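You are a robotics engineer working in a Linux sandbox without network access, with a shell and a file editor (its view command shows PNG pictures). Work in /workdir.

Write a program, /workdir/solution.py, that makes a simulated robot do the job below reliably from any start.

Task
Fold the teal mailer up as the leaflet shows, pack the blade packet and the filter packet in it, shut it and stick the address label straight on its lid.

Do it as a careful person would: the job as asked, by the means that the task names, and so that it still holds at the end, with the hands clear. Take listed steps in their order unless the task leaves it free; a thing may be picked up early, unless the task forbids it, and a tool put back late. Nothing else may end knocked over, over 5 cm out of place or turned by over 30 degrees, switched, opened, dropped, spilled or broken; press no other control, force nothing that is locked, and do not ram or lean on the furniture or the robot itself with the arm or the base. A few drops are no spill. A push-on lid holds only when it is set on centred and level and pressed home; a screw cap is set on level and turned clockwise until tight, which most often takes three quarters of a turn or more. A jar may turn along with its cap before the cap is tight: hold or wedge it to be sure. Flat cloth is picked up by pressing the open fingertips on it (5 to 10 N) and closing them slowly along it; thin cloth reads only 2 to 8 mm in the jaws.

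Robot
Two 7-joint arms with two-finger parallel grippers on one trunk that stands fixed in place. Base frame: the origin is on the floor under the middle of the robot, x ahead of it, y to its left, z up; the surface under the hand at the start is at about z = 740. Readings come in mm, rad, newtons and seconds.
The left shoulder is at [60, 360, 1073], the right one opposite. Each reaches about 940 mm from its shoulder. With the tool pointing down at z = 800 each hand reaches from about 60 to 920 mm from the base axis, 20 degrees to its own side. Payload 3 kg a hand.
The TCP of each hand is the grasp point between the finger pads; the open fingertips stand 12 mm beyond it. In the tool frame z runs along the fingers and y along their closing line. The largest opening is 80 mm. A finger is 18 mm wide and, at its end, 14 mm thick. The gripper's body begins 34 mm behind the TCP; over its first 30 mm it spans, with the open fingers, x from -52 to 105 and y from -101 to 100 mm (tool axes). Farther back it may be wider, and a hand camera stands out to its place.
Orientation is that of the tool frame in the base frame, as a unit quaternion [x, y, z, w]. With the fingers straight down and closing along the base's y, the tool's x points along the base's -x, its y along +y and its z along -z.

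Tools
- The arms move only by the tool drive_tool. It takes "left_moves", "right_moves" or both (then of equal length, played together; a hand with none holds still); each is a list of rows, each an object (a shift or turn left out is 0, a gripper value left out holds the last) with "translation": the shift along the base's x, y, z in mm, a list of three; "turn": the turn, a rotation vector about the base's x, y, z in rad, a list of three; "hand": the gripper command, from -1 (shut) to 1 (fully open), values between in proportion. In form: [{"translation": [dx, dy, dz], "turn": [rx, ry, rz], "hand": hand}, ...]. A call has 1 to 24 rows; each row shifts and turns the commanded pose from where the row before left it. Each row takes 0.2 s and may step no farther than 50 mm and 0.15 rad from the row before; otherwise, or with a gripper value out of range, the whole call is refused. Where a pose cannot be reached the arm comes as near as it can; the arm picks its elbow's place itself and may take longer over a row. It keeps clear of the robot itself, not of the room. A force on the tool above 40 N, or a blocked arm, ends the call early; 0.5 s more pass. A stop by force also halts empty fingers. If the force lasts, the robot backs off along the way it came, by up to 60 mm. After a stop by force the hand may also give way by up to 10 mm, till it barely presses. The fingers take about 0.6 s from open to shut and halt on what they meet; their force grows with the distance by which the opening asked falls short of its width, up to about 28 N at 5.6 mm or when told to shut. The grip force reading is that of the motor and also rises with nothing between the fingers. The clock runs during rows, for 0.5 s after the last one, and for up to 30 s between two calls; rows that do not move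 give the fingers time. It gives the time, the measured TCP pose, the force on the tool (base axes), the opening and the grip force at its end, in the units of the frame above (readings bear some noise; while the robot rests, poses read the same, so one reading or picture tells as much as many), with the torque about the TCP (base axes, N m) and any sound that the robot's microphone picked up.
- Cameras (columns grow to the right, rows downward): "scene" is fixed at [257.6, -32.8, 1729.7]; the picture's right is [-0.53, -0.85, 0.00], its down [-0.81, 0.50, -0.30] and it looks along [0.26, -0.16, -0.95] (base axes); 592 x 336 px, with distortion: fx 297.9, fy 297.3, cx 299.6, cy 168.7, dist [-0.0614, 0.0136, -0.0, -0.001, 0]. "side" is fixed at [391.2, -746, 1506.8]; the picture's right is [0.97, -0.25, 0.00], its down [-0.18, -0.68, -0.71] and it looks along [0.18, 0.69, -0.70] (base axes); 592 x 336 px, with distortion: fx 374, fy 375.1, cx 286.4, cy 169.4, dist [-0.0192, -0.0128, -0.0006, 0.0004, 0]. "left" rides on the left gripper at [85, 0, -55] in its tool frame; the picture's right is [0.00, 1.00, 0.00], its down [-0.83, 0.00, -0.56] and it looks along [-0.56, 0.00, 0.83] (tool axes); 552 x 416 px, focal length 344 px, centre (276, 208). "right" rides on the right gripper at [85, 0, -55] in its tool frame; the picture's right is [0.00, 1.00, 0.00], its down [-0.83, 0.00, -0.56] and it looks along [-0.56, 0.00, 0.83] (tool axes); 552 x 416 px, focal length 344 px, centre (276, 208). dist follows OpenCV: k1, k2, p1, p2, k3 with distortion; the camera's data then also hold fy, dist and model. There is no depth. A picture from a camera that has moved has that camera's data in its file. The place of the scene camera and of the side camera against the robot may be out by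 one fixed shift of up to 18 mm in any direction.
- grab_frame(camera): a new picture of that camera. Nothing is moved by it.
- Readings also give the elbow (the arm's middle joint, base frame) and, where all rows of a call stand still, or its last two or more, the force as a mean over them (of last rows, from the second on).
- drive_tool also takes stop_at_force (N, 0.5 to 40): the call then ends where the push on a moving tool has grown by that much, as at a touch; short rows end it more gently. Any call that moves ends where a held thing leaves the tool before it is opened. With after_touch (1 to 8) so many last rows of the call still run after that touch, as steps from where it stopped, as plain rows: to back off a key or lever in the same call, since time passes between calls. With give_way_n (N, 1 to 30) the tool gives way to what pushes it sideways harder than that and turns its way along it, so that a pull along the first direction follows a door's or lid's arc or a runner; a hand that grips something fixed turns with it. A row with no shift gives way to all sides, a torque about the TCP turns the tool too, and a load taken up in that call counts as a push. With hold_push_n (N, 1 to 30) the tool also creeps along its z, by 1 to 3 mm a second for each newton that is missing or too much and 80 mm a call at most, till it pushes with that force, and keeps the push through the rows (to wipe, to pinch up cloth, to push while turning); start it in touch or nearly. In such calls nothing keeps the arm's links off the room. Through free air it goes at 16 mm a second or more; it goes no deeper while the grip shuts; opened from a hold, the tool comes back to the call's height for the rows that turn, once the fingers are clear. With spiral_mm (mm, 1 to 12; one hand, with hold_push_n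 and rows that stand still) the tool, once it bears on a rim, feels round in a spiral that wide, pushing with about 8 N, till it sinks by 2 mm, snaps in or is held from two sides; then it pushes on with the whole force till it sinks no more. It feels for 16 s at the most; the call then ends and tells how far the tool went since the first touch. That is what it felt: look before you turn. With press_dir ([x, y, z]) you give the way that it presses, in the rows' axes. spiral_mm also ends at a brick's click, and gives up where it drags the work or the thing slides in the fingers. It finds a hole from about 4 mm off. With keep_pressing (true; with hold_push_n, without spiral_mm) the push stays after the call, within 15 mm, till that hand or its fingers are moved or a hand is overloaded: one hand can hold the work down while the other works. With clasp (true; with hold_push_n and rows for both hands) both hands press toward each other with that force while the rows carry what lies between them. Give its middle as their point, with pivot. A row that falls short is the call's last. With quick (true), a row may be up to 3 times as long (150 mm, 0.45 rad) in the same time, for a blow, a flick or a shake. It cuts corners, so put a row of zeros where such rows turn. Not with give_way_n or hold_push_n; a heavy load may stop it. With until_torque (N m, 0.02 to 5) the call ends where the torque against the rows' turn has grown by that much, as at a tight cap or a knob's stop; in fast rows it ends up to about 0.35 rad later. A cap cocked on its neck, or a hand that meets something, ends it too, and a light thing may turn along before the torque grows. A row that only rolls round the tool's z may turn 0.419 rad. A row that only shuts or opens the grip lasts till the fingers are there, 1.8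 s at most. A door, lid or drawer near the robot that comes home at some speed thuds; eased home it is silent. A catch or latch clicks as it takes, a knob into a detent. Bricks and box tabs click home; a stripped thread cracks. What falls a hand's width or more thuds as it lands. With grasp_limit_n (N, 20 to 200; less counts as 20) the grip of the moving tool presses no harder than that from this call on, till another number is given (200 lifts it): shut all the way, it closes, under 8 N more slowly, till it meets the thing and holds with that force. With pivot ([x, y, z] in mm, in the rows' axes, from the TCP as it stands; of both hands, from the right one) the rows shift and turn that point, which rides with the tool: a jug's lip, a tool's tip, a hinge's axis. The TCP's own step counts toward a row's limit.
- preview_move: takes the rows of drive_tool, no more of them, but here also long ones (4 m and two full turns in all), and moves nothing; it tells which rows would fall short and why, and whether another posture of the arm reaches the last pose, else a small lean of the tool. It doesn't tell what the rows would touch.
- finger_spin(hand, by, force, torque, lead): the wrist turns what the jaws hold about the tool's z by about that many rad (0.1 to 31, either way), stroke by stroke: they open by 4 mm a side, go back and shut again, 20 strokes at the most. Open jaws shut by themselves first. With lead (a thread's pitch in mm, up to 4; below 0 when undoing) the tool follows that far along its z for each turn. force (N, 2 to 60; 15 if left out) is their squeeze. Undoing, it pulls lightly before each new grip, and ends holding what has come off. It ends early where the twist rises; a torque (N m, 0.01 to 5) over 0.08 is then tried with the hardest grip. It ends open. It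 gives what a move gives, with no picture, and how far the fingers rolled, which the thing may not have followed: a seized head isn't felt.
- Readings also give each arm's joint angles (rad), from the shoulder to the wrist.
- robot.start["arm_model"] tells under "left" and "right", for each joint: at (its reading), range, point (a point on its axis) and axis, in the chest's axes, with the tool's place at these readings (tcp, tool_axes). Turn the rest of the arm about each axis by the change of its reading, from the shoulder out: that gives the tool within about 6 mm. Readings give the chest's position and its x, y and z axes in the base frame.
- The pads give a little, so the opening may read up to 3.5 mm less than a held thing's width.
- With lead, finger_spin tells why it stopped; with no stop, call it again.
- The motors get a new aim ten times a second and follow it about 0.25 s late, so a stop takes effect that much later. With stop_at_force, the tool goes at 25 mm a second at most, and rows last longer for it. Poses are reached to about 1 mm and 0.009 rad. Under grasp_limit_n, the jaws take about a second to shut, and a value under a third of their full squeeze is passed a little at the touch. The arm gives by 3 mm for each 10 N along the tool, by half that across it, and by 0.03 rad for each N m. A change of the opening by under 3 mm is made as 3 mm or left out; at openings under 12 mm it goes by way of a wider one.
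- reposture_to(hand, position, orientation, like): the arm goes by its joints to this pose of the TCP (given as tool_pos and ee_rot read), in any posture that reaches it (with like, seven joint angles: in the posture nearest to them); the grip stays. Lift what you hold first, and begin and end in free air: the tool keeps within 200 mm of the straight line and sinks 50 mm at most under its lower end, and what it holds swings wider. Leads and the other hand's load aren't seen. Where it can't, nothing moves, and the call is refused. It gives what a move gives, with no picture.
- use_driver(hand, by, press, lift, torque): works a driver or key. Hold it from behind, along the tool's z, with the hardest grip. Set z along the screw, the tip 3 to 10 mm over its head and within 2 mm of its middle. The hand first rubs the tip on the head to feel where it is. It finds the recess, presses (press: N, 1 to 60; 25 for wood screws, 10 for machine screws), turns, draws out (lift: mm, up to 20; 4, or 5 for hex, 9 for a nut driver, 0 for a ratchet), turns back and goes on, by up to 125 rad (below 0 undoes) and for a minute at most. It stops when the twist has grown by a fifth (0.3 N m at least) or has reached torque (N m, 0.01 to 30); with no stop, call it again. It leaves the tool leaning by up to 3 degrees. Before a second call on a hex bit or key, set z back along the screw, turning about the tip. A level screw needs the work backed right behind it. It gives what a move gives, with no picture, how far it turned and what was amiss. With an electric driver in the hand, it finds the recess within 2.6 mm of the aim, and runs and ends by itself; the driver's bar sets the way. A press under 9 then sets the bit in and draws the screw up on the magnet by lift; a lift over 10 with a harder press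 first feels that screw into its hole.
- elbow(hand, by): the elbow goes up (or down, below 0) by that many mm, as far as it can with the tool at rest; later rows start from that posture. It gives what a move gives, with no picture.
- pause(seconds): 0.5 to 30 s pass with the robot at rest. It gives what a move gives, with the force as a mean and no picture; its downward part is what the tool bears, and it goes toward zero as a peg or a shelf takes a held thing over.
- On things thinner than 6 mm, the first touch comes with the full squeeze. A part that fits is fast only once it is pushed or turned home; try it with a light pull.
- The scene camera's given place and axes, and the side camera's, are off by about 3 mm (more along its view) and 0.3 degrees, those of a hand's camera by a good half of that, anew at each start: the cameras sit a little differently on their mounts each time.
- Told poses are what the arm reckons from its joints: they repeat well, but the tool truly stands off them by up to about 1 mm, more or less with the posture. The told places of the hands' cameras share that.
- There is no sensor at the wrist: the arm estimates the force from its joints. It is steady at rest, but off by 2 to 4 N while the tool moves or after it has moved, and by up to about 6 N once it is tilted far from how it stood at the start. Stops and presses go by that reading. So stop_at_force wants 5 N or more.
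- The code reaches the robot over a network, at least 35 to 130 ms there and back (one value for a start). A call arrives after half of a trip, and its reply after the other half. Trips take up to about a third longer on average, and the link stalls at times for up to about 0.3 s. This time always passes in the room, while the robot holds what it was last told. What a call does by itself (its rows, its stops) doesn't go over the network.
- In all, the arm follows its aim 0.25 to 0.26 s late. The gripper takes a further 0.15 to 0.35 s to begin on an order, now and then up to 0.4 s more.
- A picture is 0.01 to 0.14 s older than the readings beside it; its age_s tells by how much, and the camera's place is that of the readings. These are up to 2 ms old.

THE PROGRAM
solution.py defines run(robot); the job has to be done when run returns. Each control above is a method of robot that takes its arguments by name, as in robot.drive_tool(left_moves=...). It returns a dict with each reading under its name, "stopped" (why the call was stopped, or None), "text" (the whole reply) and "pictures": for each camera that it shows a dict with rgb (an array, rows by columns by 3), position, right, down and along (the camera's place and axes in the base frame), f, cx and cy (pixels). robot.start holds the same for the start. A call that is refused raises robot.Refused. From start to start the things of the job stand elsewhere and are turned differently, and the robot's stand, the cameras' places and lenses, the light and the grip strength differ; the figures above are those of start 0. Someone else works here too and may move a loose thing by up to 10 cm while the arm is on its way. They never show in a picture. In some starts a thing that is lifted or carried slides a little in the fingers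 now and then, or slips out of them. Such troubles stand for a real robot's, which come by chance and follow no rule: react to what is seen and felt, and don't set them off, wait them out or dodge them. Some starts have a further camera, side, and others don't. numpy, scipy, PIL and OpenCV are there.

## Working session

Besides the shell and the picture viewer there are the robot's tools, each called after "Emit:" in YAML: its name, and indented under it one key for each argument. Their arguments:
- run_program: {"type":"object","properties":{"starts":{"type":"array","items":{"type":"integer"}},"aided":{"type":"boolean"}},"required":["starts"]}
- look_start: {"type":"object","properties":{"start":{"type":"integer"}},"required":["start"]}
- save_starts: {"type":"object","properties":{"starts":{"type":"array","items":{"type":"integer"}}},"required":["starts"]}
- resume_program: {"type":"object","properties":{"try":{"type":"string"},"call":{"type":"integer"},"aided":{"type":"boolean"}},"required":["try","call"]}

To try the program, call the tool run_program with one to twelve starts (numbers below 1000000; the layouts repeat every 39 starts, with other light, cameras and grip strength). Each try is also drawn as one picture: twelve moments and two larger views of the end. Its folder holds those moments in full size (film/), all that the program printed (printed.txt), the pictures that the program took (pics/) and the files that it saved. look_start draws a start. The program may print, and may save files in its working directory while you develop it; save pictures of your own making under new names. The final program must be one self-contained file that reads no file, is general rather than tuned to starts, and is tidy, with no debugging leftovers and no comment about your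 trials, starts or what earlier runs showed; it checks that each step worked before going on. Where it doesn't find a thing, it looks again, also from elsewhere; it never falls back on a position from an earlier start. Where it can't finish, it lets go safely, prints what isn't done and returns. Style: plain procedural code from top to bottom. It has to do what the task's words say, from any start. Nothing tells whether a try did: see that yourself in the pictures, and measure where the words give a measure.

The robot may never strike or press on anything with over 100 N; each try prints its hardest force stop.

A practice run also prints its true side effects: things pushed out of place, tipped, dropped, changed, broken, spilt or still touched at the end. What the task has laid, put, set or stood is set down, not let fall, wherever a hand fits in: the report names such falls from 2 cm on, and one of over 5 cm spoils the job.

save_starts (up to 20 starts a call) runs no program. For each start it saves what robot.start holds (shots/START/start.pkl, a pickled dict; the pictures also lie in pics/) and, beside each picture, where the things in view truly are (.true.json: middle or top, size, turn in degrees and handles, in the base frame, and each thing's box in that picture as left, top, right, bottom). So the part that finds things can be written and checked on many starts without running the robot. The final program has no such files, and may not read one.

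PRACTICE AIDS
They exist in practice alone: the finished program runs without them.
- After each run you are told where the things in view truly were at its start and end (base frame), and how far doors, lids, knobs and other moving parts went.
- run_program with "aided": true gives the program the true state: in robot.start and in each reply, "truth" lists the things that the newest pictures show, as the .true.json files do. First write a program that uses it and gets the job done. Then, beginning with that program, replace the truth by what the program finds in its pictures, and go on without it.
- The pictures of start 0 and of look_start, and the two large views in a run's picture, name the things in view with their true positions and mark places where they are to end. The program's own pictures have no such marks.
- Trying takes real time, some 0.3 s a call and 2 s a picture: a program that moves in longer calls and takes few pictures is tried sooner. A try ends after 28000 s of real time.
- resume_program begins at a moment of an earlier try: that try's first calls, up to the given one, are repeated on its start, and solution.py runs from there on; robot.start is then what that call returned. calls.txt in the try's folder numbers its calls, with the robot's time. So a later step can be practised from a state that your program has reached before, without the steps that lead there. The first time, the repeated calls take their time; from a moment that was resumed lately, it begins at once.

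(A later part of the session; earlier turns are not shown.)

```bash
cd /workdir; cat dev/ops.py; echo ------; cat dev/d.py; echo -----; cat tools/mk
```

```text
def slide(n=5,**plan):
    move(**plan,step=5,turn=0.05,hold_push_n=n,press_dir=[0,0,-1],quiet=True); sync(plan); S['pressed']|=set(plan)
def pn(h,k): return 'lr'[side(h)>0]+k
def point(name,ang,spot,off=0):
    R,t=frame(name,ang); return t+R.apply(A(*spot,off))
def to_edge(c,yw):
    e=1 if yw<0 else -1
    R={h:ori([0,0,-1],[-side(h),0,0]) for h in HANDS}
    corner={h:A(side(h)*143.5,69*e,0) for h in HANDS}
    off={h:A(side(h)*6,6*e,0) for h in HANDS}
    fly(**{h:at(corner[h]+off[h]+A(0,0,120),R[h],0) for h in HANDS})
    move(**{h:at(corner[h]+off[h]+A(0,0,2.5),R[h],0) for h in HANDS},step=20)
    r=note(S['robot'].drive_tool(left_moves=[{}]*5,right_moves=[{}]*5,hold_push_n=5,press_dir=[0,0,-1])); sync(); show('.down')
    def here(h): return at(A(*corner[h][:2],tip(h)[2]),R[h])
    slide(**{h:here(h) for h in HANDS}); show('.in')
    c0,y0=S['c'][:2].copy(),yaw(); way={h:[] for h in HANDS}
    for k in np.linspace(0,1,5)[1:]:
        set_frame(c0+k*(A(*c)-c0),y0+k*(yw-y0))
        for h in HANDS: way[h].append(here(h))
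    slide(**way); show('pushed')
    move(**{h:[shift(h,off[h]*0.4+A(0,0,5)),shift(h,A(0,0,100))] for h in HANDS})
def hold_card(h,p,R,g,n=24,like=None):
    low=R.apply(finger_points(g))[:,2].min(); z=3-low
    arrive(h,A(*p,z+90),R,g,like) if like else fly(**{h:at(A(*p,z+90),R,g)})
    move(**{h:at(A(*p,z+22),R)},step=25); move(**{h:at(A(*p,z+2),R)},step=4); press(h,n,rows=6,keep=True)
def sweep(h,name,st,spot,R,a,b,step=12,hold=2):
    move(**{h:[at(touch(name,{**st,name:t},spot,R),R) for t in np.linspace(a,b,int(abs(a-b)/9)+2)]},step=step,hold=hold); show('%s %d'%(name,b))
def fold_at_edge(name):
    e,crease,tipv,top,back=(-1,-54,-112,137,82) if name=='fw' else (1,216.6,268,176,70)
    Rh=ori(lean(42,-90*e),[0,e,0]); Rf=ori(lean(44,90*e),[0,-e,0]); u=32*side('left')
    fly(left=at(A(u,tipv+e*23,90),Rf,0))
    hold_card('right',(12*side('right'),crease-e*back),Rh,80); show('held')
    move(left=[at(A(u,tipv+e*23,-18),Rf),at(A(u,tipv-e*9,-20),Rf)],step=15)
    spot=(u,tipv-e*12)
    def sw(a,b): move(left=[at(touch(name,{name:t},spot,Rf),Rf) for t in np.linspace(a,b,int(abs(a-b)/8)+2)],step=10,hold=2); show('%s %d'%(name,b))
    sw(0,60); sw(60,top); pause(16); sw(top,top*0.55)
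    move(left=[shift('left',[0,25*e,10]),shift('left',[40*side('left'),40*e,120])],right=[shift('right',[0,0,30]),shift('right',[0,0,120])]); show('up')
def let_go(h,g=40):
    move(**{h:shift(h,[0,0,0],g)},hold=3); move(**{h:shift(h,-rot(h).apply([0,0,80]))})
def repose(h,w,like):
    note(S['robot'].reposture_to(hand=h,position=w[0].tolist(),orientation=w[1].as_quat().tolist(),like=like)); sync([h])
def park(h): repose(h,(A(520,-OUT[h]*300,1000),HOME),[-1.0,-0.3,1.1,2.4,0.4,0.9,-0.1])
def rise(h,z=200):
    if tip(h)[2]<z-20: move(**{h:shift(h,[0,0,z-tip(h)[2]])},step=48)
def arrive(h,p,R,g,like,out=60):
    rise(h); repose(h,at(A(p[0]+side(h)*out,p[1],200),R),like); move(**{h:at(p,R,g)},step=48)
def turn_round(h,name,c,yw):
    park(OTHER[h]); s=side(h); R=tool(180,0,0,s)
    p=A(-s*50,-60,30) if name=='fw' else A(-s*40,212,24)
    fly(**{h:at(p+A(0,0,90),R,44)}); move(**{h:at(p,R)},step=20); move(**{h:at(p,R,0)},hold=4); show('pinched',[h])
    up=A(0,0,180); move(**{h:at(p+up,R)},step=20); show('lifted',[h])
    mid=A(0,45,0); m0,y0=W(mid),yaw(); set_frame(c,yw); m1=W(mid); y1=y0+((yw-y0)*OUT[h])%360*OUT[h]; way=[]
    for k in np.linspace(0,1,13)[1:]:
        y=y0+k*(y1-y0); set_frame(m0+k*(m1-m0)-Rot.from_euler('z',y,degrees=True).apply(mid),y); way.append(at(p+up,R))
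    move(**{h:way},step=25,turn=0.1,hold=3); show('turned',[h])
    move(**{h:at(p,R)},step=15,hold=2); show('set',[h]); let_go(h); show('free',[h])
def about_u(d): return Rot.from_rotvec([np.radians(d),0,0])
def pinch_tuck(h,u,lean=20,tf=104,like=[-0.6,0.5,1.0,2.4,-0.3,0.4,-1.0]):
    s=side(h); R=about_u(tf-90)*tool(0,lean,0,s); p=point('tf',{'tf':tf},(s*u,240))
    arrive(h,p-R.apply([0,0,90]),R,44,like); move(**{h:at(p,R)},step=20)
    move(**{h:at(p,R,0)},hold=4); show('.pinched',[h])
def wing(h):
    s=side(h); o=OTHER[h]; n=pn(h,'lw'); Rh=tool(180,46,0,s)
    fly(**{h:at(A(s*190,150,140),tool(180,30,0,s),0)})
    pinch_tuck(o,20); flat=turned(o,(0,216.6,1.5),(8,0,0))
    move(**{o:shift(o,[0,0,45]),h:at(A(s*160,180,60),Rh)},step=15); show('lift')
    move(**{h:[at(A(s*150,180,10),Rh),at(A(s*111,180,10),Rh)]},step=12)
    move(**{o:flat},step=5); press(o,14,keep=True); show('down')
    def way(a,b): return [at(touch(n,{n:t},(s*114,np.interp(t,[40,90],[180,166])),Rh),Rh) for t in np.linspace(a,b,int(abs(a-b)/9)+2)]
    move(**{h:way(45,100)},step=12); show('100'); move(**{h:way(100,156)},step=12); show('156'); pause(12); move(**{h:way(156,90)},step=15)
    move(**{h:[shift(h,[s*20,0,10]),shift(h,[s*50,0,100])]}); show('up')
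def back_wall(c):
    pinch_tuck('left',15,22,90,[-0.8,0.7,1.3,2.4,-1.2,0.3,0.0]); carry('left',c,90,6)
    hold_card('right',(25*side('right'),-33),tool(-90,5,-90),70,20,[-0.6,0.7,1.1,2.0,-0.8,1.0,-2.3]); show('held')
    p0,R0=tip('left')-A(0,216.6,1.5),rot('left')
    def grip(t,lam,turn):
        Q=Rot.from_rotvec([np.radians(turn),0,0]); return at(point('lid',{'bw':t,'lid':lam-t},(0,216.6))+Q.apply(p0),Q*R0)
    low=lambda t:-np.degrees(np.arcsin(58*np.sin(np.radians(t))/104.6))
    if S.get('old'):
        move(left=[grip(t,t,t*0.6) for t in(15,30,45)],step=15,hold=2); show('lift')
        move(left=[grip(t,l,max(l,0)*0.6) for t,l in((35,28),(22,13),(8,-1),(6,low(6)))],step=12,hold=2); show('low')
        move(left=[grip(t,low(t),0) for t in(12,20,30,45)],step=4,hold=2); show('tent')
    else:
        move(left=[grip(t,t+2,t*0.35) for t in(15,30,45,58)],step=15,hold=2); show('lift'); pause(6)
        move(left=[grip(t,t,k) for t,k in((45,12),(30,0))]+[grip(24,14,-14),grip(16,2,-26),grip(12,low(12)+1,-34)],step=12,hold=2); show('low')
        move(left=[grip(t,low(t)+1,k) for t,k in((20,-36),(30,-36),(45,-30))],step=2,hold=2); show('tent')
    move(left=[grip(t,l,k) for t,l,k in((60,-24,-26),(80,-20,-22),(100,-12,-20),(120,-4,-20),(138,1,-20))],step=8,hold=2); show('over'); pause(15)
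    move(left=[grip(t,l,k) for t,l,k in((120,0,-15),(100,2,-5),(80,4,5))],step=10,hold=2); show('back')
    let_go('left'); move(right=shift('right',[0,0,110]),step=25); show('free')
def pinch_front(h,u=56,lean=24,fw=87):
    s=side(h); R=about_u(90-fw)*tool(0,lean,0,s); p=point('fw',{'fw':fw},(s*u,-88))
    arrive(h,p-R.apply([0,0,85]),R,44,[-0.7,0.6,1.1,2.1,-0.2,0.7,-1.3]); move(**{h:at(p,R)},step=20)
    move(**{h:at(p,R,0)},hold=4); show('.pinched',[h])
def carry(h,c,yw,up=25):
    p,R=tip(h),rot(h); way=[at(p+A(0,0,up),R)]; set_frame(c,yw)
    move(**{h:way+[at(p+A(0,0,up),R)]},step=20,hold=1); move(**{h:at(p,R)},step=8,hold=2); show('carried',[h])
def back_ear(h):
    s=side(h); n=pn(h,'be'); bw=84
    def grip(a,g=None):
        Rp,tp=frame(n,{'bw':bw,n:a}); R=ori(Rp.apply([-s*0.27,-1,0]),Rp.apply([s,0,0]))
        return at(tp+Rp.apply([s*114,91,0]),R,g)
    p,R,_=grip(0); arrive(h,M(p+R.apply(TIP))+A(0,0,80),S['Rm'].inv()*R,40,[-0.7,0.3,0.9,2.4,0,0.5,-1.2]); move(**{h:grip(0)},step=20); move(**{h:grip(0,0)},hold=4); show('.ear0',[h])
    move(**{h:[grip(a) for a in np.linspace(0,135,10)[1:]]},hold=2); show('ear',[h]); pause(4)
    move(**{h:[grip(a) for a in(120,105,90,80)]}); move(**{h:shift(h,[0,0,0],24)},hold=3); move(**{h:shift(h,[0,0,70])}); show('.ear up',[h])
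def front_ear(h):
    s=side(h); n=pn(h,'fe'); R=tool(-90,10,0,s); st={'fw':87}
    P=[touch(n,{**st,n:a},(s*122,-87),R,gap=(6 if a==0 else 0)) for a in(0,15,30,45,60,75,90,105,120,135)]
    fly(**{h:at(P[0]+A(0,0,80),R,0)}); move(**{h:at(P[0],R)},step=25); show('.ear0',[h])
    move(**{h:[at(p,R) for p in P[1:]]},step=12,hold=2); show('ear',[h]); pause(3)
    move(**{h:[at(p,R) for p in P[-2:3:-1]]+[at(P[4]+A(s*4,0,70),R)]},step=20); show('.ear up',[h])
def flap(h,far=208):
    s=side(h); o=OTHER[h]; v=-8
    def corner(u,z,lean=0,g=0):
        k=np.radians(lean); return at(A(s*(u+(14+g/2)*np.cos(k)),v,z-(14+g/2)*np.sin(k)),tool(-90,lean,0,s),g)
    def arc(r,a,lean): return corner(88+r*np.cos(np.radians(a)),r*np.sin(np.radians(a)),lean)
    fly(**{h:corner(225,110,45)})
    flat=(*S[o],None)
    move(**{o:turned(o,(-s*far,0,0),(0,-s*np.degrees(95/(far+208)),0)),h:corner(222,55,45)},step=12)
    move(**{h:arc(106,31,45)},step=12); show('tilt')
    move(**{o:flat},step=5); press(o,8,rows=4,keep=True); show('.down')
    move(**{h:[arc(104,a,45*(90-a)/60) for a in np.linspace(40,90,6)]},step=12); show('raised')
    way=[corner(72,98,0,10),corner(55,85,0,26),corner(42,68,0,42)]
    move(**{h:way},step=6); show('over')
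    move(**{h:[corner(42,50,0,42),corner(48,36,0,34),corner(55,28,0,26)]},step=5); show('down')
    R=tool(-90,0,0,s)
    def on(u,z,g): return at(A(s*u,v,z),R,g)
    move(**{h:on(82,21,26)},step=3,hold=2); show('.a',[h])
    move(**{h:on(82,20,16)},hold=3); show('.b',[h])
    move(**{h:on(84.5,20,0)},hold=3); show('.c',[h])
    move(**{h:on(84,20,13)},hold=3); press(h,12); show('.d',[h])
    move(**{h:shift(h,[0,0,0],7)},hold=3); press(h,20); show('.e',[h])
    move(**{h:shift(h,[0,0,0],14)},hold=3); press(h,20); show('shut',[h])
    move(**{h:shift(h,[0,0,4],24)},hold=3); move(**{h:shift(h,[0,0,80])}); show('off')
------
def run(robot):
    init(robot); pic('scene'); refit(); edge=465; S['q']=0
    park('left'); park('right')
    back_wall((570,-60)); pic('side'); refit()
    park('left'); park('right'); pinch_front('right'); press('right',10,keep=True); show('held')
    back_ear('left'); front_ear('left'); flap('left'); let_go('right'); pic('side'); refit()
    park('left'); park('right'); pinch_front('left'); carry('left',(570,0),90); press('left',10,keep=True); back_ear('right'); front_ear('right'); flap('right',88); let_go('left'); pic('side')
-----
#!/bin/bash
cd /workdir; cat dev/lib.py dev/ops.py $1 > solution.py; python3 -m py_compile solution.py
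```

```bash
cd /workdir; sed -i "s/^def park(h): repose/def park(h): rise(h); repose/" dev/ops.py; grep -n "def park" dev/ops.py; tools/mk dev/d.py; tail -5 runs/027_start31/calls.txt; sed -n 75,80p runs/027_start31/calls.txt; cat /tmp/t.py; cat /tmp/flt
```

```text
42:def park(h): rise(h); repose(h,(A(520,-OUT[h]*300,1000),HOME),[-1.0,-0.3,1.1,2.4,0.4,0.9,-0.1])
122 350.7 s drive_tool
123 353.9 s drive_tool
124 356.3 s drive_tool
125 358.7 s drive_tool
126 359.9 s drive_tool
75 237.5 s drive_tool
76 239.5 s drive_tool
77 240.5 s drive_tool
78 240.6 s grab_frame
79 242.0 s drive_tool
80 243.7 s drive_tool
import sys; sys.path.insert(0,'/workdir/tools')
from post import *
def f(G,rb):
    globals().update({k:v for k,v in G.items() if k not in('PAN','H','P')})
    S['q']=1
    init(rb); refit(); park('left'); park('right'); back_wall((570,-60)); refit(); rise('left'); park('left'); pinch_front('right'); press('right',10,keep=True)
    back_ear('left'); front_ear('left'); flap('left'); let_go('right'); refit(); rise('right'); park('right'); pinch_front('left'); carry('left',(570,0),90);press('left',10,keep=True);back_ear('right')
rb=go(['dev/lib.py','dev/ops.py'],fn=f,c=(703,-60),yaw=90,rest={'fw':80,'tf':102,'llw':93,'rlw':93},views=((170,10),),cols=4)
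#!/bin/bash
sed 's/F\[[^]]*\]//g; s/| [lr] tip\[[^]]*\] *g[0-9.]*//g; s/[LR]f[+-]\/[a-z]*:[0-9]* //g; s/F\/[lr]:[0-9]* //g' | grep -v '^ *$' | cut -c1-200
```

Emit:
resume_program:
  try: "027_start31"
  call: 77
  aided: true

```text
start 31: the program ran to its end; ended at 273 s after 17 calls; force stops 0; side effects: spares box is still touched; spares box flap is still touched; picture: runs/029_start31/film.png
truly, at the start (base frame, mm): teal mailer middle [595.0, -122.0, 741.0], turned -90.0 degrees; blade packet middle [574.0, 214.0, 748.0], turned 47.0 degrees; teal mailer inside top [599.0, -122.0, 743.0], turned -90.0 degrees; filter packet middle [721.0, 181.0, 748.0], turned -72.0 degrees; address label middle [614.0, -404.0, 815.0], turned -94.0 degrees; teal mailer right front ear middle [514.0, -231.0, 741.0], turned to -0.0 degrees (shut 90.0, open 0.0); teal mailer right outer wall middle [595.0, -240.0, 741.0], turned to -0.0 degrees (shut 90.0, open 0.0); teal mailer right wall top middle [596.0, -272.0, 741.0], turned to 0.0 degrees (shut 90.0, open 0.0); teal mailer right inner wall middle [596.0, -304.0, 741.0], turned to 0.0 degrees (shut 90.0, open 0.0); teal mailer left inner wall middle [594.0, 59.0, 741.0], turned to 0.0 degrees (shut 90.0, open 0.0); teal mailer front wall middle [512.0, -123.0, 741.0], turned to 0.0 degrees (shut 90.0, open 0.0); teal mailer left wall top middle [594.0, 28.0, 741.0], turned to 0.0 degrees (shut 90.0, open 0.0); label feeder middle [659.0, -407.0, 777.0], turned -94.0 degrees; teal mailer left front ear middle [512.0, -14.0, 741.0], turned to -0.0 degrees (shut 90.0, open 0.0); teal mailer right back ear middle [677.0, -230.0, 741.0], turned to 0.0 degrees (shut 90.0, open 0.0); teal mailer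 left outer wall middle [594.0, -5.0, 741.0], turned to -0.0 degrees (shut 90.0, open 0.0)
truly, at the end (base frame, mm): teal mailer middle [570.0, -59.0, 743.0], turned 91.0 degrees; blade packet middle [574.0, 214.0, 748.0], turned 47.0 degrees; teal mailer inside top [566.0, -59.0, 744.0], turned 91.0 degrees; filter packet middle [720.0, 186.0, 748.0], turned -75.0 degrees; address label middle [614.0, -404.0, 815.0], turned -94.0 degrees; teal mailer tuck flap middle [435.0, -60.0, 902.0], turned to 50.6 degrees (shut 90.0, open 0.0); teal mailer front wall middle [631.0, -59.0, 769.0], turned to 77.9 degrees (shut 90.0, open 0.0); teal mailer lid middle [452.0, -60.0, 833.0], turned to 11.3 degrees (shut 90.0, open 0.0); teal mailer left front ear middle [632.0, -167.0, 768.0], turned to -0.2 degrees (shut 90.0, open 0.0); teal mailer right lid wing middle [469.0, 16.0, 844.0], turned to 93.3 degrees (shut 90.0, open 0.0); teal mailer left outer wall middle [571.0, -177.0, 743.0], turned to 1.1 degrees (shut 90.0, open 0.0); teal mailer back wall middle [497.0, -60.0, 766.0], turned to 47.3 degrees (shut 90.0, open 0.0); teal mailer left lid wing middle [470.0, -135.0, 844.0], turned to 95.5 degrees (shut 90.0, open 0.0); teal mailer left wall top middle [572.0, -209.0, 744.0], turned to 0.2 degrees (shut 90.0, open 0.0); teal mailer left back ear middle [499.0, -168.0, 765.0], turned to 1.1 degrees (shut 90.0, open 0.0); teal mailer right front ear middle [630.0, 50.0, 768.0], turned to 0.2 degrees (shut 90.0, open 0.0)
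truly, parts that move: teal mailer right front ear turns from 90 (shut) to 0 (open) degrees: -0 at the start, -0 to 0.2 on the way, 0.2 at the end; teal mailer right outer wall turns from 90 (shut) to 0 (open) degrees: -0 at the start, -0 to 0.6 on the way, 0.6 at the end; teal mailer right wall top turns from 90 (shut) to 0 (open) degrees: 0 at the start, 0 to 1 on the way, 1 at the end; teal mailer right inner wall turns from 90 (shut) to 0 (open) degrees: 0 at the start, 0 to 0 on the way, 0 at the end; teal mailer left inner wall turns from 90 (shut) to 0 (open) degrees: 0 at the start, 0 to 0.1 on the way, 0.1 at the end; teal mailer front wall turns from 90 (shut) to 0 (open) degrees: 0 at the start, 0 to 78.1 on the way, 77.9 at the end; teal mailer left wall top turns from 90 (shut) to 0 (open) degrees: 0 at the start, 0 to 0.2 on the way, 0.2 at the end; teal mailer left front ear turns from 90 (shut) to 0 (open) degrees: -0 at the start, -0.2 to -0 on the way, -0.2 at the end
256.6 .pinched | l tip[15.9, 217.3, 24.7] F[0.9, -0.7, 1.7] g2.6 | box[0, 1, 2] y90.0 t0 | fw=78 llw=96 rlw=93 tf=90
260.4 carried | l tip[15.9, 217.7, 24.2] F[-0.3, 0.5, 0.1] g2.6 | box[0, 1, 2] y90.0 t0 | fw=78 llw=96 rlw=93 tf=91
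270.1 held | l tip[15.7, 217.7, 24.3] F[0.0, -2.7, 0.4] g2.6 | r tip[-24.5, -33.4, 3.5] F[-6.4, 7.0, 19.3] g70.3 | box[1, 1, 1] y90.0 t0 | fw=78 llw=96 rlw=93 tf=90
  REACH ['left hand out of reach, approached as far as the arm can: row 13 (row 13: the arm would meet the other arm; short by 6.0 mm and 0.017 rad)']
273.3 abort | l tip[16.3, 136.0, 160.2] F[2.5, 2.3, 1.0] g2.6 | r tip[-24.1, -35.1, 4.0] F[-3.5, 0.6, 19.0] g70.3 | box[1, 0, 3] y91.0 t2 | bw=47 fw=78 llw=96 lid=11 rlw=93 tf=51
```

```bash
cd /workdir; cat runs/029_start31/printed.txt; python3 - <<'E'
import json
for l in open('runs/029_start31/log.jsonl'):
    d=json.loads(l); print(d['tag'],d['left_joint angles'],d['right_joint angles'],d['left_elbow'],d['right_elbow'])
E
cat tools/kin.py; cat tools/post.py
```

```text
256.6 .pinched | l tip[15.9, 217.3, 24.7] F[0.9, -0.7, 1.7] g2.6 | box[0, 1, 2] y90.0 t0 | fw=78 llw=96 rlw=93 tf=90
260.4 carried | l tip[15.9, 217.7, 24.2] F[-0.3, 0.5, 0.1] g2.6 | box[0, 1, 2] y90.0 t0 | fw=78 llw=96 rlw=93 tf=91
270.1 held | l tip[15.7, 217.7, 24.3] F[0.0, -2.7, 0.4] g2.6 | r tip[-24.5, -33.4, 3.5] F[-6.4, 7.0, 19.3] g70.3 | box[1, 1, 1] y90.0 t0 | fw=78 llw=96 rlw=93 tf=90
  REACH ['left hand out of reach, approached as far as the arm can: row 13 (row 13: the arm would meet the other arm; short by 6.0 mm and 0.017 rad)']
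273.3 abort | l tip[16.3, 136.0, 160.2] F[2.5, 2.3, 1.0] g2.6 | r tip[-24.1, -35.1, 4.0] F[-3.5, 0.6, 19.0] g70.3 | box[1, 0, 3] y91.0 t2 | bw=47 fw=78 llw=96 lid=11 rlw=93 tf=51
.pinched [-0.298, 1.002, 0.881, 2.079, -1.11, 0.377, -0.269] [-0.927, -0.304, 1.042, 2.435, 0.34, 0.89, -0.127] [359.9, 385.0, 1198.9] [83.7, -272.8, 1387.0]
carried [-0.082, 0.754, 0.71, 2.34, -1.517, 0.112, 0.379] [-0.927, -0.304, 1.042, 2.435, 0.34, 0.89, -0.127] [324.9, 328.0, 1261.0] [83.7, -272.8, 1387.0]
held [-0.08, 0.752, 0.712, 2.34, -1.511, 0.117, 0.375] [-0.304, 0.99, 0.817, 1.824, -0.913, 0.848, -2.152] [324.9, 327.0, 1261.0] [359.9, -391.0, 1199.1]
abort [-0.604, 0.998, 1.34, 2.19, -0.648, 0.806, -0.401] [-0.302, 0.99, 0.815, 1.822, -0.916, 0.845, -2.152] [333.1, 450.9, 1228.0] [359.9, -390.0, 1199.0]
import numpy as np
from scipy.spatial.transform import Rotation as Rot
def skew(a): return np.array([[0,-a[2],a[1]],[a[2],0,-a[0]],[-a[1],a[0],0]])
class Arm:
    def __init__(s,m,chest=(0,0,1073)):
        s.q0=np.array(m['at']); s.lim=np.array(m['range']); s.P=np.array(m['point'])+chest; s.A=np.array(m['axis']); s.A/=np.linalg.norm(s.A,axis=1)[:,None]
        s.t=np.array(m['tcp'])+chest; s.R=Rot.from_matrix(np.array(m['tool_axes']).T).as_matrix(); s.K=[skew(a) for a in s.A]; s.K2=[k@k for k in s.K]
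    def fk(s,q):
        R=np.eye(3); t=np.zeros(3); P=[];A=[]
        for i in range(7):
            p=R@s.P[i]+t; P.append(p); A.append(R@s.A[i]); d=q[i]-s.q0[i]
            R=R@(np.eye(3)+np.sin(d)*s.K[i]+(1-np.cos(d))*s.K2[i]); t=p-R@s.P[i]
        return R@s.t+t,R@s.R,np.array(P),np.array(A)
    def ik(s,p,Rt,q,it=25):
        q=q.copy(); mid=s.lim.mean(1); rng=(s.lim[:,1]-s.lim[:,0])/2
        for k in range(it):
            t,R,P,A=s.fk(q); e=np.r_[(p-t)/300,Rot.from_matrix(Rt@R.T).as_rotvec()]
            if k>2 and np.abs(e).max()<3e-4: break
            J=np.r_[np.cross(A,t-P).T/300,A.T]; Ji=J.T@np.linalg.inv(J@J.T+2e-3*np.eye(6))
            x=(q-mid)/rng; g=-0.25*x**9
            dq=Ji@e+((np.eye(7)-Ji@J)@g if k<it-6 else 0); q=np.clip(q+dq*min(1,0.4/np.abs(dq).max()),s.lim[:,0],s.lim[:,1])
        t,R,P,A=s.fk(q)
        return q,np.linalg.norm(p-t)+200*Rot.from_matrix(Rt@R.T).magnitude()
    def margin(s,q): return np.minimum(q-s.lim[:,0],s.lim[:,1]-q)
    def caps(s,q):
        t,R,P,A=s.fk(q); z=R[:,2]
        f=P[4]-A[4]*np.sign(A[4]@(P[4]-P[3]))*384
        return {'upper':(P[0],P[2],65),'elbow':(P[3]-A[3]*45,P[3]+A[3]*45,60),'fore':(f,P[4],62),'w5':(P[4]-A[5]*70,P[4]+A[5]*70,52),'w6':(t-z*150,t-z*240,48)}
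def segd(a,b,c,d):
    s=np.linspace(0,1,15)[:,None]; X=a+(b-a)*s; v=d-c; k=np.clip((X-c)@v/(v@v),0,1)
    return np.linalg.norm(X-c-k[:,None]*v,axis=1).min()
def spheres(s,q):
    t,R,P,A=s.fk(q); S=[]
    o=P[5]+A[5]*((P[4]-P[5])@A[5]); m=s.A[0][2]; z5=m*A[4]; y5=m*A[5]; x5=np.cross(y5,z5)
    for c,r in(((0,30,0),50),((0,82,0),50),((0,0,-220),55),((0,52,-180),42),((0,80,-140),32),((0,85,-110),32),((0,90,-80),32),((0,95,-50),32),((0,-9,0),50)): S.append(('l5',o+c[0]*x5+c[1]*y5+c[2]*z5,r))
    z=R[:,2]
    for d in(245,210,175,140): S.append(('l6' if d>200 else 'l7',t-z*d,45))
    S.append(('l6',(o+t-z*210)/2,45))
    e=P[3]+A[3]*((P[2]-P[3])@A[3])
    for d in(-60,-20,20,60): S.append(('el',e+A[3]*d,55))
    for d in(290,325): S.append(('l4',o-z5*d,56))
    for d in np.linspace(0,250,6): S.append(('up',P[1]+m*A[2]*d,60))
    return S
def apart(a,qa,b,qb):
    Sa,Sb=spheres(a,qa),spheres(b,qb); Pa,Pb=np.array([x[1] for x in Sa]),np.array([x[1] for x in Sb])
    D=np.linalg.norm(Pa[:,None]-Pb[None],axis=2)-np.array([x[2] for x in Sa])[:,None]-np.array([x[2] for x in Sb]); i,j=np.unravel_index(D.argmin(),D.shape)
    return round(D[i,j]),Sa[i][0]+'.%d/'%i+Sb[j][0]+'.%d'%j
"best swivels for logged two-hand paths"
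import sys; sys.path.insert(0,'/workdir/tools')
from sim import *
import sim as _s
_c=Sim.check
def check(s,hs):
    s.path=getattr(s,'path',[]); s.path.append({h:(s.cmd[h][0].copy(),s.cmd[h][1].as_matrix(),s.q[h][6]) for h in H}); _c(s,hs)
Sim.check=check
def ik3(a,p,Rt,q,q3,it=40):
    q=q.copy(); q[2]=q3; I=[0,1,3,4,5,6]
    for k in range(it):
        t,R,P,A=a.fk(q); e=np.r_[(p-t)/300,Rot.from_matrix(Rt@R.T).as_rotvec()]
        if np.abs(e).max()<1e-3: break
        J=np.r_[np.cross(A,t-P).T/300,A.T][:,I]; dq=J.T@np.linalg.solve(J@J.T+1e-3*np.eye(6),e); q[I]+=dq*min(1,0.4/np.abs(dq).max())
    return q,(a.margin(q).min() if np.abs(e).max()<1e-2 else -9)
def table(rb,path,d=(0,0,0),n=10,Q=(-0.8,-0.4,0,0.4,0.8,1.2),tag=''):
    path=[path[i] for i in np.linspace(0,len(path)-1,n).astype(int)]; sol={}
    for h in H:
        for q3 in Q:
            q=np.array([0.5-q3,0.6,q3,2.1,0,0.6,path[0][h][2]]); qs=[];mg=9
            for w in path: q,m=ik3(rb.arm[h],w[h][0]+d,w[h][1],q,q3); qs.append(q); mg=min(mg,m)
            sol[h,q3]=qs,mg
    print(tag,d,'rows left q3, cols right q3'); print('        '+' '.join('%4.1f(%4.1f)'%(b,sol['right',b][1]) for b in Q))
    for a in Q: print('%4.1f(%4.1f)'%(a,sol['left',a][1]),' '.join('%10d'%min(apart(rb.arm['left'],x,rb.arm['right'],y)[0] for x,y in zip(sol['left',a][0],sol['right',b][0])) for b in Q))
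def follow(a,path,h,q,d):
    qs=[];mg=9;err=0
    for w in path: q,e=a.ik(w[h][0]+d,w[h][1],q,it=12); qs.append(q); mg=min(mg,a.margin(q).min()); err=max(err,e)
    return qs,(mg if err<3 else -err)
def search(rb,path,h,qo=None,D=((0,0,0),),n=24,tag='',top=6):
    path=[path[i] for i in np.unique(np.linspace(0,len(path)-1,n).astype(int))]; a=rb.arm[h]; out=[]; seen=[]; o=[x for x in H if x!=h][0]
    for q3 in(-0.9,-0.4,0.1,0.6,1.0,1.4):
        for q5 in(-1.8,0,1.8):
            for q7 in(-2.6,-0.8,1.0):
                q,m=ik3(a,*path[0][h][:2],np.array([0.5-q3,0.6,q3,2.1,q5,0.6,q7]),q3)
                if m<0.05 or any(np.abs(q-x).max()<0.2 for x in seen): continue
                seen.append(q); res=[]
                for d in D:
                    d=np.array(d,float); qs,mg=follow(a,path,h,a.ik(path[0][h][0]+d,path[0][h][1],q,it=30)[0],d); cl=999
                    if qo is not None:
                        po,_=follow(rb.arm[o],path,o,rb.arm[o].ik(path[0][o][0]+d,path[0][o][1],np.array(qo,float),it=30)[0],d)
                        cl=min((apart(a,x,rb.arm[o],y)[0]) for x,y in zip(qs,po))
                    res.append((round(mg,2),cl))
                out.append((min(min(m/0.3,c/60) for m,c in res),q.round(1).tolist(),res))
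    print(tag,h)
    for x in sorted(out,reverse=True)[:top]: print('   %.2f'%x[0],x[1],[(float(a),int(b)) for a,b in x[2]])
```

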